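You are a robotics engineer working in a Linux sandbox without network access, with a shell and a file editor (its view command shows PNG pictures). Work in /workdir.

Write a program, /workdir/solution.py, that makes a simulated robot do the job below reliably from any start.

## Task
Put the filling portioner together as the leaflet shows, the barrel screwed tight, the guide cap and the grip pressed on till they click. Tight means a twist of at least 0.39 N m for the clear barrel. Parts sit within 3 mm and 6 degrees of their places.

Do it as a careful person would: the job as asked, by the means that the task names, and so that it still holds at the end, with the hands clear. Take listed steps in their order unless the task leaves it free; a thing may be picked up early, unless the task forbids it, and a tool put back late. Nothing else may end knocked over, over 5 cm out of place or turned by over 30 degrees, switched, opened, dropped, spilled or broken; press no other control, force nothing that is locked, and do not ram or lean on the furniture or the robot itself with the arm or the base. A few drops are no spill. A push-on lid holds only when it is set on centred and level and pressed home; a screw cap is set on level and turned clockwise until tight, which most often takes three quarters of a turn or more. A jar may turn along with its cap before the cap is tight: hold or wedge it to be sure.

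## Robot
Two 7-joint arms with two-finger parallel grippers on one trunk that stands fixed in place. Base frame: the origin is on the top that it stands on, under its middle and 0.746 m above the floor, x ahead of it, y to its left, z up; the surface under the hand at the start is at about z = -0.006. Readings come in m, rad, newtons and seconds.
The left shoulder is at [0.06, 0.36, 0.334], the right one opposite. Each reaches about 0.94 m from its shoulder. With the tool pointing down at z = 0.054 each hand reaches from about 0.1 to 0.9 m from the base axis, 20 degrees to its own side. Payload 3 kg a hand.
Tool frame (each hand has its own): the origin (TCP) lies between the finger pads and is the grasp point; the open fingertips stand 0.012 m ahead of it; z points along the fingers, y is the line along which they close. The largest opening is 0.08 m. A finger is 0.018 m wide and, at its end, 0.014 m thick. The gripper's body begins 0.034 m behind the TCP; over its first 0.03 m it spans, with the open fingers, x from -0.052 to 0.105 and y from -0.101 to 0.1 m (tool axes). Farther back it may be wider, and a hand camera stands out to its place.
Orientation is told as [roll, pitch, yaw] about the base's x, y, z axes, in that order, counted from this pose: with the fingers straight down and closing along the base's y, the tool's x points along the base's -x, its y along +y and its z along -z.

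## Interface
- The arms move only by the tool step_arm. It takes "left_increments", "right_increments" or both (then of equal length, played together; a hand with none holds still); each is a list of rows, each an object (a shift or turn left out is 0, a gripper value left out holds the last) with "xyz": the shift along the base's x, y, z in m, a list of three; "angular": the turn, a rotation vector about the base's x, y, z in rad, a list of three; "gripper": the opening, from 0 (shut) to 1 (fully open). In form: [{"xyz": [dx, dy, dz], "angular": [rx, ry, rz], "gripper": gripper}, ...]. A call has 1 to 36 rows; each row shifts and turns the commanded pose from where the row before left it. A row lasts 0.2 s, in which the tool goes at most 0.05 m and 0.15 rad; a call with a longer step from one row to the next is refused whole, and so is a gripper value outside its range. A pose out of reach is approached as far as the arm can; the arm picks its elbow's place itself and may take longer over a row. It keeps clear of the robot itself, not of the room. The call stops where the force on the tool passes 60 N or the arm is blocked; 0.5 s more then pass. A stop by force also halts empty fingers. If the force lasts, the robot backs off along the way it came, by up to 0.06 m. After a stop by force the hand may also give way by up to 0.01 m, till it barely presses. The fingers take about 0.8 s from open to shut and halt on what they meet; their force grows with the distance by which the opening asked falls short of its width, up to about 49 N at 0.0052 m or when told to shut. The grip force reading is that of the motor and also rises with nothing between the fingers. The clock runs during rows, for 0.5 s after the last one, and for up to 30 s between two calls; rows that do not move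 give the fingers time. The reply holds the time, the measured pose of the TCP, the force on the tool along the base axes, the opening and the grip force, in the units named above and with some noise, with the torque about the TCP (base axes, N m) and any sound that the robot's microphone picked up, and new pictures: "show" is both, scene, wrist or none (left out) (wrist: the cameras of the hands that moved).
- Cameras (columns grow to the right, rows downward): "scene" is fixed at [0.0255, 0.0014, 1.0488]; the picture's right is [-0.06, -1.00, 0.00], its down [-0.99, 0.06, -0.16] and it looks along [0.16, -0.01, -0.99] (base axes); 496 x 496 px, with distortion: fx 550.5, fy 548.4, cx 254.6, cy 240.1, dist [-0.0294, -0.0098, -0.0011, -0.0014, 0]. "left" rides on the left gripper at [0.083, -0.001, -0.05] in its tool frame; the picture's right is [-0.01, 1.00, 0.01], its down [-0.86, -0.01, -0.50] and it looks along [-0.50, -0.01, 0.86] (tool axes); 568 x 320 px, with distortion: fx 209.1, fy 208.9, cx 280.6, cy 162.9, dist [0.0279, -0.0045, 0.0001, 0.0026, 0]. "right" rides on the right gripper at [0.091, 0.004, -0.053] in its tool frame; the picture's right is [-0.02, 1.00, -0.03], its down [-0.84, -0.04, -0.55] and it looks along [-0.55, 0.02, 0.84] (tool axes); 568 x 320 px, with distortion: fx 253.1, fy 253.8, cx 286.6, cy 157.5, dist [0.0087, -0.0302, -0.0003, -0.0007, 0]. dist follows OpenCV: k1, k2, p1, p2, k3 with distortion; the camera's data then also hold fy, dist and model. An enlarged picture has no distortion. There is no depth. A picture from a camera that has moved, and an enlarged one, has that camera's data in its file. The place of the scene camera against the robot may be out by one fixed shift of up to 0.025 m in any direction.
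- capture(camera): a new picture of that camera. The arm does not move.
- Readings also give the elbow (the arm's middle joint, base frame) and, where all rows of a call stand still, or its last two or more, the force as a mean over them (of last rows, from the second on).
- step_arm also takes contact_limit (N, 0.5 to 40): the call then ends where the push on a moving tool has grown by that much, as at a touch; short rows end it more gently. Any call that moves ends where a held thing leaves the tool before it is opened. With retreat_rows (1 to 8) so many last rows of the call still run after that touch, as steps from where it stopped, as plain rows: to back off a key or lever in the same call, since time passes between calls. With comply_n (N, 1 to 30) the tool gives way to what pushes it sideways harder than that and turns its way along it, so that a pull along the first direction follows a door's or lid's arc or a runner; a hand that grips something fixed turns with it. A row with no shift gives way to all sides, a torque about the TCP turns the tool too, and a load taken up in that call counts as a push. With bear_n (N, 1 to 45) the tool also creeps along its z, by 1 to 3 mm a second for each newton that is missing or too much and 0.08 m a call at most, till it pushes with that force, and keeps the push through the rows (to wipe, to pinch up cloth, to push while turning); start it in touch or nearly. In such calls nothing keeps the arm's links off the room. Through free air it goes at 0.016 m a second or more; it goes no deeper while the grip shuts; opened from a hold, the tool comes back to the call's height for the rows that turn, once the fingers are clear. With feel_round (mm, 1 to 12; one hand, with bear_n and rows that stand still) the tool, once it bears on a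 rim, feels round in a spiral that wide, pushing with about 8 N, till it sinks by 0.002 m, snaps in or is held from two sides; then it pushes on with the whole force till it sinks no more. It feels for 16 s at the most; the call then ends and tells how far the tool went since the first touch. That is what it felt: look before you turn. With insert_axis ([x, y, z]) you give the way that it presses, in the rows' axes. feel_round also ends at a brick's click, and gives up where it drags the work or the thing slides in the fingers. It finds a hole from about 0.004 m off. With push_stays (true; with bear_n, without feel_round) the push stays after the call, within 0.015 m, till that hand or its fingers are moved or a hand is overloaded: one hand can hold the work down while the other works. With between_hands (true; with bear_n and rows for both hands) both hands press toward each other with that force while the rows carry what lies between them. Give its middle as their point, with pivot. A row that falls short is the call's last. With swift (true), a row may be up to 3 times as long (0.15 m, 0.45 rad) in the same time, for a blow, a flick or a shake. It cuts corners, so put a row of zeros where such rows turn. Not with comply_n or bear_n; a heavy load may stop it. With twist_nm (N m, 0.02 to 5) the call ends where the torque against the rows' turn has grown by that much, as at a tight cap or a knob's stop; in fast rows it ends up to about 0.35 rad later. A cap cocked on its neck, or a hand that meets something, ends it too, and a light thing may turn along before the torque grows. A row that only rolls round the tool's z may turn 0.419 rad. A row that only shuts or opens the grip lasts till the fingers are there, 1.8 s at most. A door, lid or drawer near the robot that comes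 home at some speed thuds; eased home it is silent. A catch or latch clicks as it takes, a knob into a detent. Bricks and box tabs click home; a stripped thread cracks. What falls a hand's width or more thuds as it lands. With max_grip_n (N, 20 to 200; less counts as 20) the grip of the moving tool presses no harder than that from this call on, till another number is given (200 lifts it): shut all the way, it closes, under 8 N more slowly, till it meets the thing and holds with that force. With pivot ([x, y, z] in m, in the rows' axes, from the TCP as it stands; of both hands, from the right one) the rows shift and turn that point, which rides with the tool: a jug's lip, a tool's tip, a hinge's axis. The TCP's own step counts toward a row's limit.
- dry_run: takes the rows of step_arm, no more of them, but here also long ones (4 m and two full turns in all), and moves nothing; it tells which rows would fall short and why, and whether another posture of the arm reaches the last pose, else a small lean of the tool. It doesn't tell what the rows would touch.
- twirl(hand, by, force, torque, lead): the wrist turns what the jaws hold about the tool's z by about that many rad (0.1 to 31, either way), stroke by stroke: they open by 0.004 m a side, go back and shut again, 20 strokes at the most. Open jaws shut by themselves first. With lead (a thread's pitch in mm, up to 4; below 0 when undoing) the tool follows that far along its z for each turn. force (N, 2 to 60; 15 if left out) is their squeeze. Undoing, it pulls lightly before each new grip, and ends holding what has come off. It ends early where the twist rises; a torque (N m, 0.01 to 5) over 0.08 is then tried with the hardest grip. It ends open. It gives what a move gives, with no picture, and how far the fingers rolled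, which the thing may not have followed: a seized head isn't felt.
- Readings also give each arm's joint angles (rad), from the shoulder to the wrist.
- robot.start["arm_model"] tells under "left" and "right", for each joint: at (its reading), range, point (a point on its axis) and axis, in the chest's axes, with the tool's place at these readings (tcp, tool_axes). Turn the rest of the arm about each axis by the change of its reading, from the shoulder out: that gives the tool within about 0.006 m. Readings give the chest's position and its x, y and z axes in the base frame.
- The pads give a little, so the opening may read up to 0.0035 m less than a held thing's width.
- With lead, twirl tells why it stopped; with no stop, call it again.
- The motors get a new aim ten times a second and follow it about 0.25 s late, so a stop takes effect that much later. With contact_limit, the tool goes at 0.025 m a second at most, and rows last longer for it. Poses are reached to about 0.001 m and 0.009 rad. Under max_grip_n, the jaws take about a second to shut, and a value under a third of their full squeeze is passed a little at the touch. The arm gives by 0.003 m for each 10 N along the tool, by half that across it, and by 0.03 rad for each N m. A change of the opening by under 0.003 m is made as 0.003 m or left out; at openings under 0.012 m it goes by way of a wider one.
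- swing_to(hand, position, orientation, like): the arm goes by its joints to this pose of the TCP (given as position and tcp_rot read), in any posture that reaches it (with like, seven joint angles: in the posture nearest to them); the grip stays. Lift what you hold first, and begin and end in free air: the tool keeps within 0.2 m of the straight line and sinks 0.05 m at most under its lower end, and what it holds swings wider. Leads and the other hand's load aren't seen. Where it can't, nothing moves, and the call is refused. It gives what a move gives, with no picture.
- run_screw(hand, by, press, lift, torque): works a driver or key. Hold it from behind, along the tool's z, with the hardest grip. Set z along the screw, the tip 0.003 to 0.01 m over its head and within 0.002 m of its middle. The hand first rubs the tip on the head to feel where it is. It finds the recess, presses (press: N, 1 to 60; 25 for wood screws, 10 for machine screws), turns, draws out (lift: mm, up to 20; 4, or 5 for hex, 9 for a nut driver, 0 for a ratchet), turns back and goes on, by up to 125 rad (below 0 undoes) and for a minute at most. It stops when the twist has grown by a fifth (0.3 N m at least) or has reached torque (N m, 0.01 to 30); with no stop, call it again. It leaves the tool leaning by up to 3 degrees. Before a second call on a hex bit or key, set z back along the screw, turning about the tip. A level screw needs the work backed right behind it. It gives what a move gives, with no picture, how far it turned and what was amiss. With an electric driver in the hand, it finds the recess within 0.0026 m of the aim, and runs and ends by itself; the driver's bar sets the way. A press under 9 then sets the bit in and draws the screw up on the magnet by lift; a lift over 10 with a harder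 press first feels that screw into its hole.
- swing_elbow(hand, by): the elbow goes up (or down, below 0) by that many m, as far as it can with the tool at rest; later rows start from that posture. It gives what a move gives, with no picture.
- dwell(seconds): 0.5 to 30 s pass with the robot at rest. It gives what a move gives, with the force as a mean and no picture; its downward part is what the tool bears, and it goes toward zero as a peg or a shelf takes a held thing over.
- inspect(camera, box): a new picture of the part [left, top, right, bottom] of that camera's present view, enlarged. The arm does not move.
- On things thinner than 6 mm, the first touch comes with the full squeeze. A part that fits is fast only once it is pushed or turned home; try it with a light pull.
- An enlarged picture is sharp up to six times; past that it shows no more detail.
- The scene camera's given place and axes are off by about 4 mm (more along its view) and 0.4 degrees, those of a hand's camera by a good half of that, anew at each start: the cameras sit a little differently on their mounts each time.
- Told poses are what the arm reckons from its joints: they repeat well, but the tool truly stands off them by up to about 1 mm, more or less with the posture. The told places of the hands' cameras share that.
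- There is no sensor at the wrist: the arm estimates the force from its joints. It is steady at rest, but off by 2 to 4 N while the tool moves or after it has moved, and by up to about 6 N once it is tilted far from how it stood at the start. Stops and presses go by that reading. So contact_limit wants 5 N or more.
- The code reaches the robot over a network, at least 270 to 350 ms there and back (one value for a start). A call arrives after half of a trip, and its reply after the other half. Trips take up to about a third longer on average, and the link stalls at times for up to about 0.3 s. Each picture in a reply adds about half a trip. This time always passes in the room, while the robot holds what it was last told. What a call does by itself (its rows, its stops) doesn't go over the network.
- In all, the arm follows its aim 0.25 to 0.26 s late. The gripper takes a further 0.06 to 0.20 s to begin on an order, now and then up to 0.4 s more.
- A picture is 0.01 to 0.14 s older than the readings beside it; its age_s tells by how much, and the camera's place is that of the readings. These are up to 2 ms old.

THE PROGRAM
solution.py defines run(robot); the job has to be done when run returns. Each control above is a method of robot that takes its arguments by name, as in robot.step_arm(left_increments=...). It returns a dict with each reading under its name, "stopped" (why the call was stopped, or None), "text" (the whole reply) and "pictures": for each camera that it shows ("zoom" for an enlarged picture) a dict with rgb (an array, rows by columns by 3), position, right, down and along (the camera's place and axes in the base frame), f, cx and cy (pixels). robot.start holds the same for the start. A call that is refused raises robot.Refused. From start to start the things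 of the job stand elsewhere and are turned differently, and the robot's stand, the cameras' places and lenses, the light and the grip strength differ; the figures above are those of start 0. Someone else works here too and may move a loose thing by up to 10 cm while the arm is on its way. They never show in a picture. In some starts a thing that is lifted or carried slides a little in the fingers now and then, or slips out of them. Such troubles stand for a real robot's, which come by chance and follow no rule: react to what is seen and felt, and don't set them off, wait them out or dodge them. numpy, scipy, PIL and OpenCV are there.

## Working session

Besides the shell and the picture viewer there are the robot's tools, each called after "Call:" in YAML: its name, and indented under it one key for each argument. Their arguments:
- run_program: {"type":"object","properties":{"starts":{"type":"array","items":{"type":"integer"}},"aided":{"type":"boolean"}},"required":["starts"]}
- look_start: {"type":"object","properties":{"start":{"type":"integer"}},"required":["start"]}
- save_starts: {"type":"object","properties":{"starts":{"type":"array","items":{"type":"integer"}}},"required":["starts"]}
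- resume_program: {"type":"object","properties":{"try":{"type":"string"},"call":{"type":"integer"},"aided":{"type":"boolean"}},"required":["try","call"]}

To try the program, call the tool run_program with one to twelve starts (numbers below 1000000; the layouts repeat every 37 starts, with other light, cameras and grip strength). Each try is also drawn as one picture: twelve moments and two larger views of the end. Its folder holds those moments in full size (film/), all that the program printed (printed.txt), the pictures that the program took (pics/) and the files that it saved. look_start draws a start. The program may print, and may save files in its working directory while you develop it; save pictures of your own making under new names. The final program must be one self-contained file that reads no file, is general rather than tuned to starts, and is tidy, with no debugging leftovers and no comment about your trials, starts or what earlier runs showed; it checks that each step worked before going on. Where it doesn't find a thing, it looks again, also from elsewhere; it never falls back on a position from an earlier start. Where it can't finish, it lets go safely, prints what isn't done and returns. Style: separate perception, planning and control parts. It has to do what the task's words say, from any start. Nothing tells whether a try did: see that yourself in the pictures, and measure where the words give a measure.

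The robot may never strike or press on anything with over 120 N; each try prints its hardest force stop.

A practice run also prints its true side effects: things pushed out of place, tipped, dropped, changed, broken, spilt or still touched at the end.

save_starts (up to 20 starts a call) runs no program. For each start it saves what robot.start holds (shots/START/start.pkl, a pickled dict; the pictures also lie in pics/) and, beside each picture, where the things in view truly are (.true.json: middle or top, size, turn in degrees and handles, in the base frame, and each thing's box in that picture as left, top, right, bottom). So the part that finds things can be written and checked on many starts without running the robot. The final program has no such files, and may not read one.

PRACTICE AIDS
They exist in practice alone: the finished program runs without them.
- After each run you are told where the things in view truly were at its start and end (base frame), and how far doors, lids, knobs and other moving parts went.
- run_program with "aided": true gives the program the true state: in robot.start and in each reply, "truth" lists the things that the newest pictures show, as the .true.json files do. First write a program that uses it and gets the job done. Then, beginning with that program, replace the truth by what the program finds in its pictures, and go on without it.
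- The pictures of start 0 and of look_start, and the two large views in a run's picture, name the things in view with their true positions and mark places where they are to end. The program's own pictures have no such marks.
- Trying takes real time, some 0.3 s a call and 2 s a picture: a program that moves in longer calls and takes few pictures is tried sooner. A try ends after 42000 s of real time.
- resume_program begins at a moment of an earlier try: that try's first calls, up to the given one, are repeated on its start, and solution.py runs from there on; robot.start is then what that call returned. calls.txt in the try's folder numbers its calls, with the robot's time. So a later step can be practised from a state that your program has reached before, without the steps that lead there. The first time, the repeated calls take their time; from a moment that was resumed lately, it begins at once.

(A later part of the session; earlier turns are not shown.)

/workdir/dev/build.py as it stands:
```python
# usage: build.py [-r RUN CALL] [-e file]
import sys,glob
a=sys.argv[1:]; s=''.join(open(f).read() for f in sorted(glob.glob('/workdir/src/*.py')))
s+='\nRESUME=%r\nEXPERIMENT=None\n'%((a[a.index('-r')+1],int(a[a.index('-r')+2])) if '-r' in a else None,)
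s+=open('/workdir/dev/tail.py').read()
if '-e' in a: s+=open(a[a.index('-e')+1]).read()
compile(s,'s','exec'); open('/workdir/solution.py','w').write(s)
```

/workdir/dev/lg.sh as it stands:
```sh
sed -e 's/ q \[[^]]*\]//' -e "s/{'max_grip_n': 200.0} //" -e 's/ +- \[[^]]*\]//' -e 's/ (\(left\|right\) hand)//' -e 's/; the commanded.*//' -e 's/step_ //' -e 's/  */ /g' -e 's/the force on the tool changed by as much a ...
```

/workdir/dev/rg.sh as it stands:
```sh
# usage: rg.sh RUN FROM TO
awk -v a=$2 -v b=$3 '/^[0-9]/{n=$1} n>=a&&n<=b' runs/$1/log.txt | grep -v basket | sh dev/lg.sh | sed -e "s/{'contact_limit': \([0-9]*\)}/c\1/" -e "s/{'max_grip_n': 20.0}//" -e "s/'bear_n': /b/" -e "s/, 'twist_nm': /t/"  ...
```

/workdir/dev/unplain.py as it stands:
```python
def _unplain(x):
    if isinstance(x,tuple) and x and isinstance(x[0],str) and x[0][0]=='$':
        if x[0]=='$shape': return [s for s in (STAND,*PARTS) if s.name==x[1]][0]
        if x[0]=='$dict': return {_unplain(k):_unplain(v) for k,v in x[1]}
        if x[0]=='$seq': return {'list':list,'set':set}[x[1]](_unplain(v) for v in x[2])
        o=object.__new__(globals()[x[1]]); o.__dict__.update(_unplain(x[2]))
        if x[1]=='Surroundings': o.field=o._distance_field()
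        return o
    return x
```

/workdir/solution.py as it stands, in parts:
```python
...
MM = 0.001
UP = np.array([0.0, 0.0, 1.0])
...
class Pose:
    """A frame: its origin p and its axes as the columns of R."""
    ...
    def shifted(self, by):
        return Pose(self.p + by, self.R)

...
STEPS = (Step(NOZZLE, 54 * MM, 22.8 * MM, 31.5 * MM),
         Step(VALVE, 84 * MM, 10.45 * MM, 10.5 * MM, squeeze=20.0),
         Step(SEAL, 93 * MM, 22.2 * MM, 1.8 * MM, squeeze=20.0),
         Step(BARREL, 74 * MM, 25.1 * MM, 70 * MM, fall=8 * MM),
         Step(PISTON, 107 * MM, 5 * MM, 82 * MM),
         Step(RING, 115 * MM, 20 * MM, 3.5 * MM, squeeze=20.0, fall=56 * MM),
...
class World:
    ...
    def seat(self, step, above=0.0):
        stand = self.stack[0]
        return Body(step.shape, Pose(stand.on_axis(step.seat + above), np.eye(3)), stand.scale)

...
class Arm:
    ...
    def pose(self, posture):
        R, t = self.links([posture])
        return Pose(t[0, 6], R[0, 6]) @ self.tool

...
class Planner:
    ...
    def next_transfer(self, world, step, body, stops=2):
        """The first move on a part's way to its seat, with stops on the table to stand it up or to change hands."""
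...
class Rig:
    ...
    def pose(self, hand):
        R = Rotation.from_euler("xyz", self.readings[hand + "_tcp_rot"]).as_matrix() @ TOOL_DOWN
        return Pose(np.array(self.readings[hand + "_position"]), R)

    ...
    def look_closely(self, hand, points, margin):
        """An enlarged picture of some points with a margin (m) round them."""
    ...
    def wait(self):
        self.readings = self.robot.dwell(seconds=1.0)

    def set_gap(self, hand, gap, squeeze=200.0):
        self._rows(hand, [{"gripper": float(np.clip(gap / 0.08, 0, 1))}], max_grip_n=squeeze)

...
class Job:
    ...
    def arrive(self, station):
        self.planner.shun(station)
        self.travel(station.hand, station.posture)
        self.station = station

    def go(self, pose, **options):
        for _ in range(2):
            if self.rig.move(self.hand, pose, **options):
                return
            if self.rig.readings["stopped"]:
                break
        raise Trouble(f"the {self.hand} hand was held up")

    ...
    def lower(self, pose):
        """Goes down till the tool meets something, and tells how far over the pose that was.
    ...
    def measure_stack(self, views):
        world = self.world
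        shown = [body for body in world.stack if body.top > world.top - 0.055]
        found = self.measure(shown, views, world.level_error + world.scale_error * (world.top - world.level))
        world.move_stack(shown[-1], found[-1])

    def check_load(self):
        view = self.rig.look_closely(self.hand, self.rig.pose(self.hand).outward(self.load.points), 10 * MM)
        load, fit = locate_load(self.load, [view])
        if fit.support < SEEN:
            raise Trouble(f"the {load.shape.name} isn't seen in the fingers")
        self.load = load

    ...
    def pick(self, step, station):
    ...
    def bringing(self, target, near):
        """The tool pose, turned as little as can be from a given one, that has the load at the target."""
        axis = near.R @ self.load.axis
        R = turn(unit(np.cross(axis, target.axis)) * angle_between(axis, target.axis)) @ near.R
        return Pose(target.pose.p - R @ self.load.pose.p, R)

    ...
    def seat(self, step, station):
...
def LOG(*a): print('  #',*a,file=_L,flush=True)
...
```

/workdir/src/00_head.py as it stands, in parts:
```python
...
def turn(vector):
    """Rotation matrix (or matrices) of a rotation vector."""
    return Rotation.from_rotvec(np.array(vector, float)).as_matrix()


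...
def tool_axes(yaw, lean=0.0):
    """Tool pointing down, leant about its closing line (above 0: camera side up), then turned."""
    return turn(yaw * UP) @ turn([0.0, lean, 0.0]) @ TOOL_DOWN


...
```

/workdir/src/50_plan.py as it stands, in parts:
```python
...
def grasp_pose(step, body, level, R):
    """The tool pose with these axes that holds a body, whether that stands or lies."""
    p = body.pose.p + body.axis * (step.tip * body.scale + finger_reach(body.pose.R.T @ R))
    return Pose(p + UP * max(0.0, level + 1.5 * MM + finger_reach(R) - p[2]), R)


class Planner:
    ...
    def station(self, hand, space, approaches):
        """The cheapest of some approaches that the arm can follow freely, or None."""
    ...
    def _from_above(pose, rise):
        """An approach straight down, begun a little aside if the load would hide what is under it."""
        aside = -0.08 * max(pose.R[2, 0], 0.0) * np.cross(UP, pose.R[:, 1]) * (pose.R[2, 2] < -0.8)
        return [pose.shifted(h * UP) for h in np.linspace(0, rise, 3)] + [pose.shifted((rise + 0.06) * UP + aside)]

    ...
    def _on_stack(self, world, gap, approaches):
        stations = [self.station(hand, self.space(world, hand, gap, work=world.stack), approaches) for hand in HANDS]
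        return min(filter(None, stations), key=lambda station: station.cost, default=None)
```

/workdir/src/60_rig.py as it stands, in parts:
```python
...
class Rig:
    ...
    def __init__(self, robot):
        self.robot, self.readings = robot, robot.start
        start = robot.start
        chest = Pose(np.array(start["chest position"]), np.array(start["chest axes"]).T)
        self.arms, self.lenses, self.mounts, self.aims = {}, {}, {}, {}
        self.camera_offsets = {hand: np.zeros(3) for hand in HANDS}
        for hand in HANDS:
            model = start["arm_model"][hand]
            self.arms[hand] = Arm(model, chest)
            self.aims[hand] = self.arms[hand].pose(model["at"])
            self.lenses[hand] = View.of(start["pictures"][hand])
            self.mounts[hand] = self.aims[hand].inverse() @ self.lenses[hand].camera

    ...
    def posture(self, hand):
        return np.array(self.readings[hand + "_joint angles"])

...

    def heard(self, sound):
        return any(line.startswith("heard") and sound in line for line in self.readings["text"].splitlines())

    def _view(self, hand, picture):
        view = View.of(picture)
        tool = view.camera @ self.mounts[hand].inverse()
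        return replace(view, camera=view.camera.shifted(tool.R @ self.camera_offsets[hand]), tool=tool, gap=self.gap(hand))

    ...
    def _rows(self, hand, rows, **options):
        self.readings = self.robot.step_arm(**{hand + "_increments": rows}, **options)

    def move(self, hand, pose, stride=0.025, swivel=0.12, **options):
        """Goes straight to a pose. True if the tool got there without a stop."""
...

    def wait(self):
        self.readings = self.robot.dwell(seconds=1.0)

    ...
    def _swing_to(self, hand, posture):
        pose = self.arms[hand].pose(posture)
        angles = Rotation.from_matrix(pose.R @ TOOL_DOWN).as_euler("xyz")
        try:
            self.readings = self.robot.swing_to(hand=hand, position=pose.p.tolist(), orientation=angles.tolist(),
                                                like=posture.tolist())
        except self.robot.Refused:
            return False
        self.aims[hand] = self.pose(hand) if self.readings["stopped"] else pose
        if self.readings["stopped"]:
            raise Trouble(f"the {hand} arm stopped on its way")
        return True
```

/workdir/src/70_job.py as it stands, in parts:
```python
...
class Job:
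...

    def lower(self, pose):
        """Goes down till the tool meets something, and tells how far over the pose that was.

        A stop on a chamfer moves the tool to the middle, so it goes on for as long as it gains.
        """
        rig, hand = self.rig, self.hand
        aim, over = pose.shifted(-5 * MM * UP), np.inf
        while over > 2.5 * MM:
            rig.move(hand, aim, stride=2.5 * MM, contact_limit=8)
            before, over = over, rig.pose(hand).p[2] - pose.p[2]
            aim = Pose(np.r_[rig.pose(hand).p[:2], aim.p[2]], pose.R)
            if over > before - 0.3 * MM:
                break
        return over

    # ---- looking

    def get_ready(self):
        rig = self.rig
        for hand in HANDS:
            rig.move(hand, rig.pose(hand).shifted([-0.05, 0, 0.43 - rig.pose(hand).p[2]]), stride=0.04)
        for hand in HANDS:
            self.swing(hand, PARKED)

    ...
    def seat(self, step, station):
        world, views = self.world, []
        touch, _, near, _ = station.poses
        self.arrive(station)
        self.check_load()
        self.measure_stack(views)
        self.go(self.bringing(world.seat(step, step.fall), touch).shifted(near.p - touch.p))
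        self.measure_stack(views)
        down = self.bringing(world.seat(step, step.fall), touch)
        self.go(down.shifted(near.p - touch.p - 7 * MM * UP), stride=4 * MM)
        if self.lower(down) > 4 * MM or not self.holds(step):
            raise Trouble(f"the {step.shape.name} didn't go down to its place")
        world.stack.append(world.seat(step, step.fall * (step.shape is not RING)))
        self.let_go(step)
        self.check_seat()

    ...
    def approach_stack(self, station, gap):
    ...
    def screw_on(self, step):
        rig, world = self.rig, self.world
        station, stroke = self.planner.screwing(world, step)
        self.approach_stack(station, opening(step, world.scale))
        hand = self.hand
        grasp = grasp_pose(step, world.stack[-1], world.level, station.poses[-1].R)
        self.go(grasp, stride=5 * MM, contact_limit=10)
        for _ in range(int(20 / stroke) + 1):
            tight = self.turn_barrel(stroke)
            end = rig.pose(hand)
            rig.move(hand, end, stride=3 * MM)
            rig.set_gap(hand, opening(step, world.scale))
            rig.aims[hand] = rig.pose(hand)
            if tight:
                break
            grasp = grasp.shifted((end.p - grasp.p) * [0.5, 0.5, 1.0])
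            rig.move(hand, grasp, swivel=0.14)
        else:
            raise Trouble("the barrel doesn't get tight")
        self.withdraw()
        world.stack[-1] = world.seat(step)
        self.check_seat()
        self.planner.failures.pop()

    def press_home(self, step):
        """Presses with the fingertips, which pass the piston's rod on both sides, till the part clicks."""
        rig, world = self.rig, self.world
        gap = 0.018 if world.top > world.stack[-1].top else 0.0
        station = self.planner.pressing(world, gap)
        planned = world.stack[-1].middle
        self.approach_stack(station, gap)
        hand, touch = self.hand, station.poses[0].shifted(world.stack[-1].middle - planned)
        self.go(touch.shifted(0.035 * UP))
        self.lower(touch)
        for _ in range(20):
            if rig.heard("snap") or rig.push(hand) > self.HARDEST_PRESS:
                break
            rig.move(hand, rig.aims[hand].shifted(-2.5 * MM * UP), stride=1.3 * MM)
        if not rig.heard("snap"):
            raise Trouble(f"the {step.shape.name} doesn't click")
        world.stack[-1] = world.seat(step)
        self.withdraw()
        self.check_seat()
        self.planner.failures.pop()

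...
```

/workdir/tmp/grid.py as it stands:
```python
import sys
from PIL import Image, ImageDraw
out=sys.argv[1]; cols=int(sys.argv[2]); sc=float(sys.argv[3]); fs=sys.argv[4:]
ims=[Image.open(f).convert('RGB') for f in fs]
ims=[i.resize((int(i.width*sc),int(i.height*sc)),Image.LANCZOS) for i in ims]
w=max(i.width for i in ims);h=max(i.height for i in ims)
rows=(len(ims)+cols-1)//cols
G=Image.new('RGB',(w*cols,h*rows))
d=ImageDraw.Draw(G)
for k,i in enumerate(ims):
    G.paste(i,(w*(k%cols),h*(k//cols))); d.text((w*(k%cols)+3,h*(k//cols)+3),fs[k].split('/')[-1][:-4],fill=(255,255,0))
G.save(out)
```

View /workdir/tmp/a.png

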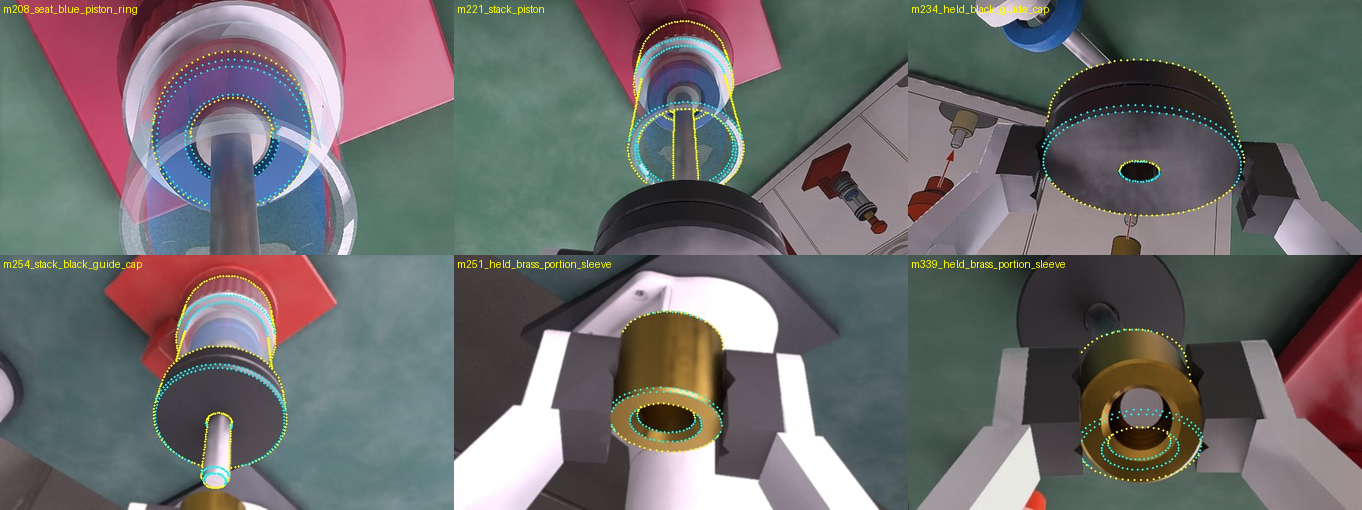

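```bash
cd /workdir && ls runs/023_start18/state* | tr '\n' ' ' && cat > dev/x3.py <<'E'
def EXPERIMENT(job):
    step=STEPS[7]; w=job.world; rig=job.rig
    T=job.planner.next_transfer(w,step,w.loose[step.shape]); job.pick(step,T.pick); st=T.place; views=[]
    touch,_,near,_=st.poses; job.arrive(st); job.check_load(); job.measure_stack(views)
    job.go(job.bringing(w.seat(step),touch).shifted(near.p-touch.p)); job.measure_stack(views)
    down=job.bringing(w.seat(step),touch); h=job.hand
    def tr(): rig.look_closely(h,w.stack[-1].points,0.02); LOG([(n.split()[-1],_T[n]['centre'],_T[n].get('tilt')) for n in ('piston','brass portion sleeve')])
    job.go(down.shifted(near.p-touch.p-7*MM*UP),stride=4*MM)
    over=job.lower(down); tr()
    rig.set_gap(h,0,20); job.lower(Pose(np.r_[rig.pose(h).p[:2],down.p[2]],down.R)); tr()
    rig.set_gap(h,0.037); rig.wait(); tr()
E
python3 dev/build.py -r 023_start18 $(ls runs/023_start18/state* | sed 's/.*state//;s/.pkl//' | sort -n | awk '$1<277' | tail -1) -e dev/x3.py; grep ^RESUME solution.py
```

```text
runs/023_start18/state145.pkl runs/023_start18/state194.pkl runs/023_start18/state214.pkl runs/023_start18/state233.pkl runs/023_start18/state251.pkl runs/023_start18/state268.pkl runs/023_start18/state317.pkl runs/023_start18/state36.pkl runs/023_start18/state4.pkl runs/023_start18/state54.pkl runs/023_start18/state72.pkl runs/023_start18/state92.pkl RESUME=('023_start18', 268)
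```

Call:
resume_program:
  try: "023_start18"
  call: 268
  aided: true

```text
start 18: the program ran to its end; ended at 571 s after 24 calls; force stops 0; side effects: the hand isn't clear of filling piston; picture: runs/024_start18/film.png
truly, at the start (base frame, m): portioner stand middle [0.377, -0.074, 0.041], turned 176.0 degrees; red valve middle [0.261, 0.047, 0.008], turned 74.0 degrees; white seal ring middle [0.242, -0.099, 0.004], turned 126.0 degrees; piston middle [0.257, -0.009, 0.052], turned 59.0 degrees; blue piston ring middle [0.12, -0.127, 0.004], turned -29.0 degrees; brass portion sleeve middle [0.125, 0.084, 0.008], turned 52.0 degrees; clear barrel middle [0.395, 0.207, 0.027], turned 139.0 degrees; black guide cap middle [0.28, -0.292, 0.007], turned 2.0 degrees; red piston grip middle [0.217, -0.204, 0.015], turned -62.0 degrees; portioner leaflet middle [0.605, 0.022, 0.13], turned -87.0 degrees; drying block middle [0.292, 0.199, 0.016], turned -90.0 degrees; small bamboo basket middle [0.282, -0.549, 0.023], turned -26.0 degrees
truly, at the end (base frame, m): portioner stand middle [0.377, -0.074, 0.041], turned 177.0 degrees; piston middle [0.378, -0.063, 0.157], turned 1.0 degrees; blue piston ring middle [0.378, -0.064, 0.117], turned 78.0 degrees; brass portion sleeve middle [0.379, -0.063, 0.214], turned -126.0 degrees; clear barrel middle [0.378, -0.064, 0.121], turned -159.0 degrees; black guide cap middle [0.378, -0.064, 0.171], turned -29.0 degrees; red piston grip middle [0.217, -0.204, 0.015], turned -62.0 degrees; portioner leaflet middle [0.605, 0.022, 0.13], turned -87.0 degrees; drying block middle [0.292, 0.199, 0.016], turned -90.0 degrees
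```

```bash
cd /workdir && sh dev/rg.sh $(ls runs | tail -1) 273 300
```

```text
274 r 544.9 c10 [125.1 84. 17.5] [ 0. -0.2 -2.36] F [2.4,0.1,-2.9] T -0.01 gap 38.0 0.0 
275 r 546.4 [125.1 84. 17.6] [ 0. -0.2 -2.36] F [2.2,-0.1,-2.8] T 0.0 gap 20.4 64.8 
276 r 548.2 [139.7 98.2 120.2] [ 0. -0.2 -2.36] F [0.3,1.2,-2.2] T -0.09 gap 20.4 64.4 
277 swing r 552.8 dq 0.04 [378.7 -63.4 299.4] [ 0. -0.2 0.79] F [-0.9,-0.3,-2.6] T 0.16 gap 20.4 64.0 
 # measure held brass portion sleeve [ 0.13 -0.04 0.06 -1.08 -0.51] sup 0.99 scale 0.9855 bottom 282.5 ERR [-0.52 0.62 1.44] 0
 # measure stack black guide cap [-0.04 0.98 0.32 0.36 -0. ] sup 0.89 scale 0.9815 bottom 163.6 ERR [0.24 1.46 0.49] 0
280 r 555.8 [378.2 -62.1 239.7] [ 0. -0.2 0.79] F [-0.3,1.2,-1.4] T 0.09 gap 20.4 64.3 
 # measure stack black guide cap [-0.16 -0.2 0.51 -0.52 0. ] sup 0.81 scale 0.9810 bottom 164.2 ERR [0.08 1.26 1. ] 0
282 r 557.9 [378.6 -62.1 233.7] [ 0. -0.2 0.79] F [0.5,1.9,-2.7] T 0.11 gap 20.4 64.6 
283 r 560.2 c8 [378.6 -62.1 223.1] [ 0. -0.2 0.79] F [-0.7,1.9,-2.0] T 0.13 gap 20.4 63.7 stopped in row 7: touch
284 r 561.8 c8 [378.7 -62.1 223.1] [ 0. -0.2 0.79] F [-1.0,1.8,-2.5] T 0.09 gap 20.4 64.1 stopped in row 3: touch
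 # LOWER 26.3
 # [('piston',[0.378,-0.063,0.157],0),('sleeve',[0.379,-0.063,0.214],0)]
286 r 563.9 {'max_grip_n': 20} [378.7 -62.1 223.1] [ 0. -0.2 0.79] F [-0.9,2.2,-2.7] T 0.08 gap 20.9 22.9 
287 r 565.3 c8 [378.6 -62.5 222.9] [ 0. -0.2 0.79] F [-1.2,0.3,-2.8] T 0.1 gap 20.9 22.7 stopped in row 3: touch
288 r 566.8 c8 [378.8 -62.4 222.8] [ 0. -0.2 0.79] F [-0.9,2.3,-3.1] T 0.07 gap 20.8 22.9 stopped in row 3: touch
 # LOWER 26.0
 # [('piston',[0.378,-0.063,0.157],0),('sleeve',[0.379,-0.063,0.214],0)]
290 r 568.6 [378.8 -62.4 222.8] [ 0. -0.2 0.79] F [-0.7,1.8,-3.0] T 0.07 gap 36.9 0.0 
291 dwell r 570.4 {'seconds': 1.0} [378.8 -62.4 222.8] [ 0. -0.2 0.79] F [-0.8,1.7,-2.9] T 0.08 gap 36.9 0.1 
 # [('piston',[0.378,-0.063,0.157],0),('sleeve',[0.379,-0.063,0.214],0)]
 # END cpu 3
```

```bash
cd /workdir && python3 tmp/grid.py tmp/a.png 2 1.2 $(ls runs/024_start18/pics/*.png | tail -4)
```

```text
(no output)
```

View /workdir/tmp/a.png

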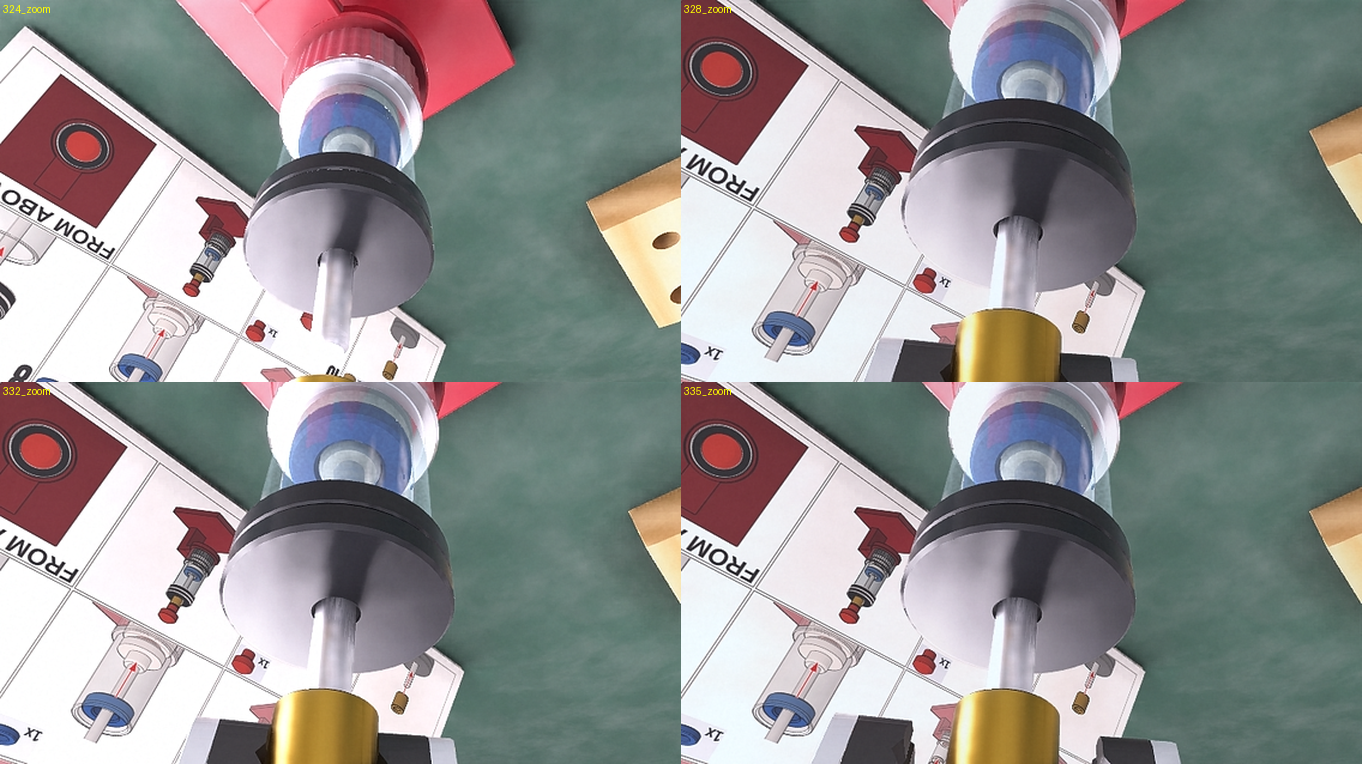

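```bash
cd /workdir && cat > dev/x3.py <<'E'
def EXPERIMENT(job):
    step=STEPS[7]; w=job.world; rig=job.rig
    T=job.planner.next_transfer(w,step,w.loose[step.shape]); job.pick(step,T.pick); st=T.place; views=[]
    touch,_,near,_=st.poses; job.arrive(st); job.check_load(); job.measure_stack(views)
    job.go(job.bringing(w.seat(step),touch).shifted(near.p-touch.p)); job.measure_stack(views)
    down=job.bringing(w.seat(step),touch); h=job.hand
    here=lambda z: Pose(np.r_[rig.pose(h).p[:2],z],down.R)
    def twist():
        p=rig.pose(h)
        for a in (.2,-.2,0): rig.move(h,Pose(p.p,turn(a*UP)@down.R),swivel=.1)
    def wiggle():
        p=rig.pose(h)
        for d in ([1,0,0],[-1,0,0],[0,1,0],[0,-1,0],[0,0,0]): rig.move(h,p.shifted(np.array(d)*2*MM))
    def push():
        for k in range(10):
            rig.move(h,rig.aims[h].shifted(-2.5*MM*UP),stride=1.3*MM)
            if rig.push(h)>25 or rig.aims[h].p[2]<down.p[2]: break
        rig.move(h,rig.pose(h))
    def reach(z,tag,rem):
        for r in [None,*rem]:
            if r: r()
            rig.move(h,here(z),stride=2.5*MM,contact_limit=8)
            LOG('EXP',tag,r and r.__name__,'%.1f'%((rig.pose(h).p[2]-down.p[2])*1000),(rig.pose(h).p-down.p)[:2]*1000)
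            if abs(rig.pose(h).p[2]-z)<2*MM: return True
    job.go(down.shifted(.037*UP),stride=4*MM)
    for k,d in enumerate([(0,0),(0,-1),(0,0),(1,-1),(-1,-1),(0,-2),(0,.5),(0,-1),(1,0),(-1,0)]):
        rem=[(push,twist,wiggle),(twist,wiggle,push),(wiggle,twist,push)][k%3]
        job.go(down.shifted([d[0]*MM,d[1]*MM,.045])); job.go(down.shifted([d[0]*MM,d[1]*MM,.037]),stride=4*MM)
        if not reach(down.p[2]+4*MM,'down%s'%(d,),rem) or not reach(down.p[2]+.04,'up',rem): break
E
python3 dev/build.py -r 023_start18 268 -e dev/x3.py
```

```text
(no output)
```

Call:
resume_program:
  try: "023_start18"
  call: 268

```text
start 18: the program ran to its end; ended at 691 s after 81 calls; force stops 0; side effects: portion sleeve is still touched; picture: runs/025_start18/film.png
truly, at the start (base frame, m): portioner stand middle [0.377, -0.074, 0.041], turned 176.0 degrees; red valve middle [0.261, 0.047, 0.008], turned 74.0 degrees; white seal ring middle [0.242, -0.099, 0.004], turned 126.0 degrees; piston middle [0.257, -0.009, 0.052], turned 59.0 degrees; blue piston ring middle [0.12, -0.127, 0.004], turned -29.0 degrees; brass portion sleeve middle [0.125, 0.084, 0.008], turned 52.0 degrees; clear barrel middle [0.395, 0.207, 0.027], turned 139.0 degrees; black guide cap middle [0.28, -0.292, 0.007], turned 2.0 degrees; red piston grip middle [0.217, -0.204, 0.015], turned -62.0 degrees; portioner leaflet middle [0.605, 0.022, 0.13], turned -87.0 degrees; drying block middle [0.292, 0.199, 0.016], turned -90.0 degrees; small bamboo basket middle [0.282, -0.549, 0.023], turned -26.0 degrees
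truly, at the end (base frame, m): portioner stand middle [0.377, -0.074, 0.041], turned 177.0 degrees; piston middle [0.377, -0.064, 0.157], turned 2.0 degrees; blue piston ring middle [0.377, -0.063, 0.117], turned 79.0 degrees; brass portion sleeve middle [0.38, -0.064, 0.225], turned -120.0 degrees; clear barrel middle [0.378, -0.064, 0.121], turned -159.0 degrees; black guide cap middle [0.378, -0.064, 0.171], turned -29.0 degrees; red piston grip middle [0.217, -0.204, 0.015], turned -62.0 degrees; portioner leaflet middle [0.605, 0.022, 0.13], turned -87.0 degrees; drying block middle [0.292, 0.199, 0.016], turned -90.0 degrees
```

```bash
cd /workdir && R=$(ls runs | tail -1); sh dev/rg.sh $R 283 305 | head -30; grep EXP runs/$R/log.txt
```

```text
283 r 558.7 [378.1 -63.2 243.7] [ 0. -0.19 0.79] F [-1.2,-0.4,-2.6] T 0.25 gap 20.1 63.7 
284 r 560.2 [378.2 -63. 235.9] [ 0. -0.19 0.79] F [-0.9,1.3,-3.5] T 0.14 gap 20.1 64.1 
285 r 564.0 c8 [378.3 -62.7 203.6] [ 0. -0.19 0.79] F [-0.7,0.6,0.2] T 0.28 gap 20.1 63.9 
 # EXP down(0,0) None 4.7 [ 0.06 -0. ]
286 r 567.9 c8 [378.2 -63. 238.1] [ 0. -0.19 0.79] F [-0.6,0.3,-3.1] T 0.02 gap 20.1 63.5 
 # EXP up None 39.2 [-0.04 -0.3 ]
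287 r 569.0 [378.3 -64. 243.7] [ 0. -0.19 0.79] F [0.3,2.9,-5.2] T 0.03 gap 20.1 64.5 
288 r 570.5 [378.4 -63.7 235.4] [ 0. -0.19 0.79] F [-0.6,2.1,-3.4] T -0.01 gap 20.1 63.8 
289 r 574.1 c8 [378. -63.9 201.9] [ 0. -0.19 0.79] F [-1.1,-0.8,-1.4] T 0.15 gap 20.1 64.0 
 # EXP down(0,-1) None 3.0 [-0.24 -1.2 ]
290 r 578.0 c8 [378.2 -63.5 237.7] [ 0. -0.19 0.79] F [-1.7,1.0,-3.9] T 0.09 gap 20.1 63.9 
 # EXP up None 38.8 [-0.04 -0.8 ]
291 r 579.1 [378.6 -62.6 242.5] [ 0. -0.19 0.79] F [0.4,0.9,-2.9] T 0.09 gap 20.1 64.1 
292 r 580.6 [378.8 -62.5 234.7] [ 0. -0.19 0.79] F [0.6,-0.3,-2.9] T 0.14 gap 20.1 63.7 
293 r 584.3 c8 [378.4 -63. 201.3] [ 0. -0.19 0.79] F [-0.2,-0.9,-4.0] T 0.31 gap 20.1 63.4 
 # EXP down(0,0) None 2.4 [ 0.16 -0.3 ]
294 r 588.1 c8 [378.5 -63.1 237.1] [ 0. -0.19 0.79] F [-0.8,1.3,-4.0] T 0.05 gap 20.1 64.3 
 # EXP up None 38.2 [ 0.26 -0.4 ]
295 r 589.2 [379. -63.9 241.8] [ 0. -0.19 0.79] F [-0.8,0.6,-2.0] T -0.01 gap 20.1 64.5 
296 r 590.3 [379.3 -63.4 244.1] [-0.01 -0.19 0.79] F [-0.7,1.8,-3.0] T -0.04 gap 20.1 64.3 
297 r 591.8 [379.5 -63. 236.3] [-0.01 -0.19 0.79] F [0.6,0.3,-2.3] T 0.06 gap 20.1 63.7 
298 r 595.5 c8 [378.9 -62.7 202.2] [-0.01 -0.19 0.79] F [-1.7,1.4,-2.2] T -0.01 gap 20.1 63.9 
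 # EXP down(1,-1) None 3.3 [ 0.66 -0. ]
299 r 599.4 c8 [379.1 -63.1 238.4] [-0.01 -0.19 0.79] F [-0.7,-0.3,-2.1] T -0.06 gap 20.1 63.9 
 # EXP up None 39.5 [ 0.86 -0.4 ]
300 r 600.5 [377.5 -64.1 243.2] [-0.01 -0.19 0.79] F [0.3,0.7,-2.1] T -0.08 gap 20.1 64.3 
301 r 602.0 [377.7 -64. 235.5] [-0.01 -0.19 0.79] F [0.1,0.7,-2.0] T 0.01 gap 20.1 64.6 
302 r 605.7 c8 [377.4 -64. 201.5] [-0.01 -0.19 0.79] F [1.5,-0.2,-3.5] T 0.03 gap 20.1 63.4 
 # EXP down(-1,-1) None 2.6 [-0.84 -1.3 ]
303 r 609.6 c8 [377.3 -63.7 237.3] [-0.01 -0.19 0.79] F [0.6,0.7,-2.6] T 0.01 gap 20.1 64.3 
  # EXP down(0, 0) None 4.7 [ 0.06 -0.  ]
  # EXP up None 39.2 [-0.04 -0.3 ]
  # EXP down(0, -1) None 3.0 [-0.24 -1.2 ]
  # EXP up None 38.8 [-0.04 -0.8 ]
  # EXP down(0, 0) None 2.4 [ 0.16 -0.3 ]
  # EXP up None 38.2 [ 0.26 -0.4 ]
  # EXP down(1, -1) None 3.3 [ 0.66 -0.  ]
  # EXP up None 39.5 [ 0.86 -0.4 ]
  # EXP down(-1, -1) None 2.6 [-0.84 -1.3 ]
  # EXP up None 38.4 [-0.94 -1.  ]
  # EXP down(0, -2) None 2.4 [ 0.06 -1.6 ]
  # EXP up None 38.7 [ 0.16 -1.7 ]
  # EXP down(0, 0.5) None 3.4 [-0.24  0.9 ]
  # EXP up None 39.2 [0.16 1.5 ]
  # EXP down(0, -1) None 2.6 [-0.04 -1.2 ]
  # EXP up None 39.1 [ 0.26 -1.2 ]
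  # EXP down(1, 0) None 13.5 [ 0.96 -0.5 ]
  # EXP down(1, 0) wiggle 13.4 [ 0.76 -0.8 ]
  # EXP down(1, 0) twist 13.3 [ 0.76 -0.3 ]
  # EXP down(1, 0) push 2.5 [ 1.16 -0.  ]
  # EXP up None 34.9 [0.76 0.3 ]
  # EXP up wiggle 39.9 [1.46 0.2 ]
  # EXP down(-1, 0) None 3.4 [ 0.86 -0.1 ]
  # EXP up None 39.2 [ 1.96 -0.4 ]
```

```bash
cd /workdir && R=$(ls runs | tail -1); sh dev/rg.sh $R 274 282 | grep -E "measure|gap 20" | tail -6; sh dev/rg.sh $R 317 349 | sed 's/gap 20.1//'
```

```text
277 swing r 552.5 dq 0.03 [378. -63.7 299.6] [ 0. -0.2 0.79] F [-1.0,1.6,-3.3] T 0.23 gap 20.1 63.9 
 # measure held brass portion sleeve [ 0.83 2.26 0.11 -8.99 1.05] sup 1.00 scale 0.9858 bottom 280.5 ERR 
 # measure stack black guide cap [ 0.11 1.03 -0.07 -0.09 -0. ] sup 0.85 scale 0.9811 bottom 163.3 ERR 
280 r 555.5 [379.2 -62.4 240.6] [ 0. -0.19 0.79] F [0.1,1.6,-2.0] T 0.03 gap 20.1 64.3 
 # measure stack black guide cap [-0.31 -0.3 0.9 -1.83 0. ] sup 0.83 scale 0.9794 bottom 164.2 ERR 
282 r 557.6 [378.4 -63.3 236.4] [ 0. -0.19 0.79] F [0.1,2.0,-3.5] T 0.11 gap 20.1 64.1 
317 r 641.9 [379.1 -62.9 242.2] [-0. -0.19 0.78] F [-3.0,-0.7,-5.6] T 0.23  63.8 
318 r 643.4 [379.4 -63.1 235. ] [-0. -0.2 0.78] F [-1.4,0.4,-3.0] T 0.12  64.0 
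319 r 646.5 c8 [379.2 -63.2 212.4] [-0. -0.2 0.78] F [-1.5,-2.0,-1.1] T 0.09  63.7 stopped in row 11: touch
 # EXP down(1,0) None 13.5 [ 0.96 -0.5 ]
320 r 647.6 [379.5 -63. 212.4] [ 0. -0.19 0.78] F [-6.4,-4.0,0.2] T 0.18  64.0 
321 r 648.6 [378.3 -63.2 212.1] [-0. -0.2 0.78] F [2.1,-1.3,-0.8] T 0.13  63.8 
322 r 649.7 [378.8 -62.6 212.4] [-0. -0.19 0.78] F [-2.3,-4.9,1.0] T 0.15  64.4 
323 r 650.8 [379.1 -64.2 212.3] [ 0. -0.2 0.78] F [-2.0,2.6,-2.3] T 0.05  64.1 
324 r 651.8 [379.1 -63.6 212.3] [ 0. -0.2 0.78] F [-2.6,0.6,-2.5] T 0.06  63.7 
325 r 653.2 c8 [379. -63.5 212.3] [ 0. -0.2 0.78] F [-1.8,1.1,-2.8] T 0.02  64.1 stopped in row 2: touch
 # EXP down(1,0) wiggle 13.4 [ 0.76 -0.8 ]
326 r 654.7 [379. -63.3 212.3] [ 0. -0.19 0.98] F [-1.0,-0.1,-2.2] T -0.02  63.6 
327 r 656.3 [378.8 -63.2 212.2] [-0. -0.19 0.59] F [0.2,-0.4,-5.0] T 0.04  63.9 
328 r 657.6 [379.1 -62.9 212.2] [-0.01 -0.19 0.79] F [-2.7,-0.8,-3.3] T 0.12  63.9 
329 r 659.1 c8 [379. -63. 212.2] [-0.01 -0.19 0.79] F [-1.8,0.0,-3.3] T 0.08  63.8 stopped in row 3: touch
 # EXP down(1,0) twist 13.3 [ 0.76 -0.3 ]
330 r 660.3 [379. -63. 212.2] [-0.01 -0.19 0.79] F [-2.5,-0.9,1.2] T 0.09  64.0 
331 r 661.6 [379. -62.9 212.1] [-0.01 -0.19 0.79] F [-4.3,-2.9,7.7] T 0.09  63.6 
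332 r 663.1 [379. -62.9 212.1] [-0.01 -0.19 0.79] F [-5.5,-4.0,12.5] T 0.09  63.9 
333 r 664.4 [379.2 -62.9 201.8] [-0.01 -0.19 0.79] F [-1.1,0.8,-2.7] T 0.0  64.1 
334 r 665.6 [379.4 -62.8 201.4] [-0.01 -0.19 0.79] F [-1.9,-0.8,2.8] T 0.01  63.8 
335 r 666.9 [379.4 -62.8 201.4] [-0. -0.19 0.79] F [-3.1,-1.8,7.5] T 0.01  64.1 
336 r 668.2 [379.4 -62.8 201.4] [-0. -0.19 0.79] F [-5.2,-3.9,14.5] T 0.02  64.0 
337 r 669.2 [379.4 -62.8 201.4] [-0. -0.19 0.79] F [-3.7,-2.4,9.7] T 0.0  63.8 
338 r 670.3 c8 [379.4 -62.7 201.4] [-0. -0.19 0.79] F [-2.6,-1.4,5.2] T 0.0  63.8 
 # EXP down(1,0) push 2.5 [ 1.16 -0. ]
339 r 674.2 c8 [379. -62.4 233.8] [-0.01 -0.19 0.79] F [0.4,2.2,-3.6] T 0.04  63.9 
 # EXP up None 34.9 [0.76 0.3 ]
340 r 675.2 [380.9 -62.6 233.5] [-0.01 -0.19 0.79] F [-1.1,0.2,-3.3] T 0.08  63.8 
341 r 676.3 [377.2 -62.8 234. ] [-0.01 -0.19 0.79] F [-1.7,-1.4,-2.8] T 0.15  64.0 
342 r 677.4 [379.2 -60.9 233.7] [-0.01 -0.19 0.79] F [-0.4,-0.5,-2.4] T 0.25  63.9 
343 r 678.5 [379.3 -64.4 233.6] [-0.01 -0.19 0.79] F [0.1,-0.2,-1.6] T 0.22  64.0 
344 r 679.5 [379.5 -62.4 233.7] [-0.01 -0.19 0.79] F [-1.2,1.0,-3.2] T 0.16  63.8 
345 r 681.0 c8 [379.7 -62.5 238.8] [-0.01 -0.19 0.79] F [-0.5,1.0,-3.6] T 0.06  63.4 
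 # EXP up wiggle 39.9 [1.46 0.2 ]
346 r 682.1 [377.7 -63.5 243.7] [-0.01 -0.19 0.79] F [-0.6,-0.2,-4.2] T 0.06  63.7 
347 r 683.6 [378. -63.2 236. ] [-0.01 -0.19 0.79] F [0.5,-1.1,-2.2] T 0.15  63.9 
348 r 687.2 c8 [379.1 -62.8 202.3] [-0.01 -0.19 0.79] F [-0.5,-0.8,-2.3] T 0.07  64.0 
 # EXP down(-1,0) None 3.4 [ 0.86 -0.1 ]
349 r 691.1 c8 [380.2 -63.1 238.1] [-0.01 -0.19 0.79] F [-1.2,0.1,-4.1] T -0.06  64.1 
 # EXP up None 39.2 [ 1.96 -0.4 ]
 # END cpu 2
```

```bash
cd /workdir
sh dev/rg.sh 023_start16 294 301; grep -h MOVED runs/023*/log.txt | grep -v basket | sed 's/  # MOVED //' | head -40; sh dev/rg.sh 023_start21 145 182 | cut -c1-110 | tail -32
```

```text
295 swing l 607.9 dq 0.02 [360.3 -19.2 239.3] [0.1 0.08 3.01] F [0.2,-1.3,2.3] T 0.11 gap 17.8 0.1 
296 swing l 610.5 dq 0.21 [334.3 117.6 114.9] [-0. 0. 2.1] F [-0.5,-0.3,1.3] T 0.22 gap 17.8 0.0 
297 l 611.8 [334.3 117.5 114.9] [-0. 0. 2.1] F [-0.5,-0.3,1.4] T 0.22 gap 36.7 0.0 
 # measure loose brass portion sleeve [ 0.85 0.26 0.01 0.08 -0. ] sup 0.92 scale 0.9610 bottom -5.0 ERR [-0. -0.27 0.61] 0
 # MOVED brass portion sleeve [0.335,0.118,0.003] [0.334,0.052,0.003] 0
299 l 614.0 [334.9 117.7 44.9] [-0. 0. 2.1] F [-0.2,-0.4,2.2] T 0.03 gap 36.7 0.1 
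 # measure loose brass portion sleeve [-0.02 0.02 -0.05 0.11 0. ] sup 0.00 scale 0.9611 bottom -5.1 ERR [ 0.98 65.75 0.56] 0
 # TROUBLE 300 the brass portion sleeve isn't seen where it should be ['persist','fetch','pick','measure']
301 dwell r 616.6 {'seconds': 1.0} [ 382.2 -360.1 695.5] [ 0. -0.04 -0. ] F [-0.2,0.6,-1.0] T -0.02 gap 54.0 0.0 
piston [0.099, -0.113, 0.046] [0.095, -0.111, 0.047] 3
brass portion sleeve [0.335, 0.118, 0.003] [0.334, 0.052, 0.003] 0
piston [0.224, -0.017, 0.05] [0.202, 0.046, 0.05] 44
blue piston ring [0.228, -0.044, 0.02] [0.19, 0.071, 0.021] 44
black guide cap [0.228, -0.041, 0.024] [0.191, 0.067, 0.024] 44
155 l 322.8 {b22} [290.3 -83.5 138.3] [-0. -0. 0.24] F [-3.7,7.6,21.6] T 0.04 gap 48.1 66.2 
156 l 330.4 {b22t0.4} [290.2 -83.9 136.7] [-0. -0.01 -2.14] F [-6.0,7.5,22.6] T -0.04 gap 48.1 65.7 
157 l 331.9 [290.1 -83.9 136.8] [-0. -0.01 -2.14] F [-3.3,6.1,6.1] T -0.07 gap 48.1 66.5 
158 l 334.0 [290.2 -83.8 136.7] [-0. -0.01 -2.14] F [0.7,0.6,-0.6] T -0.06 gap 64.1 0.0 
159 l 338.5 [290.4 -84.4 134.8] [0.01 0. 0.27] F [0.6,-2.2,-0.1] T -0.06 gap 64.1 0.1 
160 l 340.2 [290.3 -84. 134.6] [0.01 0. 0.26] F [0.4,-2.3,-0.1] T -0.04 gap 48.1 66.1 
161 l 341.7 {b22} [290.3 -84.1 134.6] [0.01 0. 0.24] F [-2.8,6.4,22.4] T 0.04 gap 48.1 65.8 
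162 l 349.4 {b22t0.4} [290.3 -84.1 133.1] [ 0.01 -0.01 -2.13] F [-3.4,6.1,21.4] T 0.0 gap 48.1 66.8 
163 l 350.9 [290.3 -84.1 133.1] [ 0.01 -0.01 -2.13] F [-1.1,2.1,6.0] T -0.05 gap 48.1 65.4 
164 l 352.6 [290.2 -84.1 133. ] [ 0.01 -0. -2.13] F [0.7,-0.9,-0.7] T -0.03 gap 64.1 0.0 
165 l 357.0 [290.3 -84.4 130.2] [ 0. -0. 0.26] F [2.2,-0.6,-1.1] T 0.0 gap 64.1 0.0 
166 l 358.9 [290.2 -84.3 130.1] [ 0. -0. 0.26] F [2.4,-0.7,-1.0] T -0.03 gap 47.8 65.5 
167 l 360.4 {b22} [290.2 -84.3 130.1] [ 0. -0.01 0.24] F [-3.1,9.5,23.3] T -0.02 gap 47.8 65.5 
168 l 367.6 {b22t0.4} [290.5 -84.7 128.8] [ 0. -0.01 -1.89] F [1.6,-3.0,-1.8] T -0.28 gap 47.8 66.4 stopped in
169 l 369.1 {b35} [291.4 -85.9 128.6] [ 0.01 -0.01 -1.91] F [-4.6,9.0,30.9] T 0.53 gap 47.8 65.2 
170 l 370.5 {b35} [291.8 -86.3 128.5] [ 0.01 -0.01 -1.94] F [-3.9,8.4,33.7] T 0.34 gap 47.8 65.5 
171 l 372.0 {b35} [291.9 -86.4 128.5] [ 0.01 -0.01 -1.97] F [-4.0,5.9,35.6] T 0.56 gap 47.8 66.4 
172 l 373.5 {b35} [292.4 -86.8 128.4] [ 0.01 -0.01 -2. ] F [-2.5,4.8,37.0] T 0.77 gap 47.8 65.8 
173 l 375.0 {b35} [292.6 -87.2 128.3] [ 0.01 -0.01 -2.04] F [-1.3,3.7,37.1] T 0.96 gap 47.6 64.5 
174 l 376.6 [292.6 -87.2 128.3] [ 0.01 -0.01 -2.04] F [-0.1,3.7,8.8] T -0.43 gap 47.6 64.4 
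175 l 379.2 [292.6 -87.2 128.2] [ 0.01 -0.01 -2.04] F [1.8,-0.7,0.4] T -0.1 gap 64.7 0.0 
176 l 381.3 [292.1 -86.8 253.2] [ 0.01 -0.01 -2.03] F [0.6,-2.1,-1.2] T -0.03 gap 64.7 0.1 
177 l 382.4 [293. -87.4 256.4] [ 0.01 -0.01 -2.04] F [0.6,-1.5,-1.3] T -0.1 gap 64.7 0.1 
 # measure seat clear barrel [ 1.94 -2.27 -1.65 -0. -0. ] sup 0.85 scale 0.9625 bottom 63.1 ERR [-1.04 0.47 0.
 # MARK 178 ['clear barrel'] level -8.1 scale 0.9651 cpu 34
 # TRUTH clear barrel [[0.293,-0.087,0.111],-143.0,0,[0.062,0.159]]
 # TRUTH portioner stand [[0.301,-0.091,0.031],-117.0,0,[-0.009,0.072]]
179 swing l 387.7 dq 0.01 [ 462.8 -111. 187.7] [ 0. -0. 0.52] F [-0.6,-0.9,-1.2] T -0.01 gap 64.7 0.0 
180 l 389.4 [ 462.7 -111. 187.7] [ 0. -0. 0.52] F [-0.5,-0.9,-1.2] T -0.01 gap 25.5 0.0 
 # measure loose piston [-1.02 0.11 0.66 4.54 0. ] sup 0.89 scale 0.9695 bottom -7.7 ERR [-0.7 -0.92 1.21] 0
182 l 391.6 [ 461.8 -111.3 119. ] [ 0. -0. 0.52] F [0.9,-1.8,-1.0] T -0.07 gap 25.5 0.0 
 # measure loose piston [ 0.06 0.19 -0.41 1.84 0. ] sup 0.87 scale 0.9712 bottom -8.2 ERR [-0.64 -0.73 0.81] 0
```

```bash
cd /workdir && python3 - <<'E'
def sub(f,*pairs):
    s=open(f).read()
    for a,b in zip(pairs[::2],pairs[1::2]):
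        assert s.count(a)==1,(a,s.count(a)); s=s.replace(a,b)
    open(f,'w').write(s)
open('dev/ed.py','w').write('''def sub(f,*pairs):
    import glob; f=glob.glob('/workdir/src/%s*'%f)[0] if isinstance(f,int) or f=='00' else f
    s=open(f).read()
    for a,b in zip(pairs[::2],pairs[1::2]):
        if isinstance(a,tuple):
            assert s.count(a[0])==1,(a[0],s.count(a[0])); i=s.index(a[0]); j=s.index(a[1],i+1) if a[1] else len(s); s=s[:i]+b+s[j:]
        else:
            assert s.count(a)==1,(a,s.count(a)); s=s.replace(a,b)
    open(f,'w').write(s)
''')
exec(open('dev/ed.py').read())
sub(60,('    def heard(','    def _view'),'''    def _take(self, reply):
        self.readings = reply
        self.snaps += sum(line.startswith("heard") and "snap" in line for line in reply["text"].splitlines())

''',
'self.robot, self.readings = robot, robot.start','self.robot, self.readings, self.snaps = robot, robot.start, 0',
'self.readings = self.robot.step_arm(**{hand + "_increments": rows}, **options)','self._take(self.robot.step_arm(**{hand + "_increments": rows}, **options))',
'self.readings = self.robot.dwell(seconds=1.0)','self._take(self.robot.dwell(seconds=1.0))',
'''self.readings = self.robot.swing_to(hand=hand, position=pose.p.tolist(), orientation=angles.tolist(),
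                                                like=posture.tolist())''','''self._take(self.robot.swing_to(hand=hand, position=pose.p.tolist(), orientation=angles.tolist(),
                                           like=posture.tolist()))''',
'    def wait(self','''    def ease(self, hand):
        """Takes the push off the tool and leaves its twist."""
        self.move(hand, self.aims[hand].shifted(self.GIVE * self.push(hand) * UP), stride=3 * MM)

    def wait(self''')
sub(70,('    def lower(','    # ---- looking'),'''    def lower(self, pose, guided=0.0):
        """Goes down till the tool meets something, and tells how far over the pose that was.

        A stop on a chamfer moves the tool to the middle, so it goes on for as long as it gains.
        Within the guided height a part can only be sticking, and is pushed harder.
        """
        rig, hand = self.rig, self.hand
        aim, over = pose, np.inf
        for force in (8, 20, 35):
            while True:
                rig.move(hand, aim.shifted(-(2 + 0.4 * force) * MM * UP), stride=2.5 * MM, contact_limit=force)
                before, over = over, rig.pose(hand).p[2] - pose.p[2]
                aim = Pose(np.r_[rig.pose(hand).p[:2], pose.p[2]], pose.R)
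                if over < 2.5 * MM or over > before - 0.5 * MM:
                    break
            if not 4 * MM < over < guided:
                break
        if rig.push(hand) > 8:
            rig.ease(hand)
        return over

''',
'if self.lower(down) > 4 * MM or','if self.lower(down, world.top - world.seat(step, step.fall).bottom - 2 * MM) > 4 * MM or',
'''        touch, _, near, _ = station.poses
''','''        touch, _, near, _ = station.poses
        self.rig.snaps = 0
''',
'''            rig.move(hand, end, stride=3 * MM)
''','''            rig.ease(hand)
''',
'if rig.heard("snap") or','if rig.snaps or','if not rig.heard("snap"):','if not rig.snaps:')
E
cat > dev/x4.py <<'E'
def EXPERIMENT(job):
    step=STEPS[4]; w=job.world; rig=job.rig; rig.snaps=0; P=job.planner
    piston=w.stack[-2]
    st=P._on_stack(w,0.026,[P._from_above(grasp_pose(step,piston,-np.inf,tool_axes(y)),0.035) for y in P.YAWS])
    job.approach_stack(st,0.026); h=job.hand
    def tr(tag): rig.look_closely(h,w.stack[-1].points,0.01); LOG('EXP',tag,[(n.split()[-1],_T[n]['centre'],_T[n].get('tilt')) for n in ('piston','blue piston ring')])
    g=grasp_pose(step,w.stack[-2],-np.inf,st.poses[0].R); job.go(g,stride=5*MM); tr('before')
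    rig.set_gap(h,0,20); tr('gripped')
    for a in (.5,-.5,0): rig.move(h,Pose(g.p,turn(a*UP)@g.R),swivel=.14)
    tr('twist')
    for d in ([1,0,0],[0,1,0],[-1,0,0],[0,-1,0],[0,0,0]): rig.move(h,g.shifted(np.array(d)*2*MM))
    tr('wiggle')
    for k in range(2):
        rig.move(h,g.shifted(.02*UP)); rig.move(h,g)
    tr('pump')
E
python3 dev/build.py -r 023_start15 208 -e dev/x4.py
```

```text
(no output)
```

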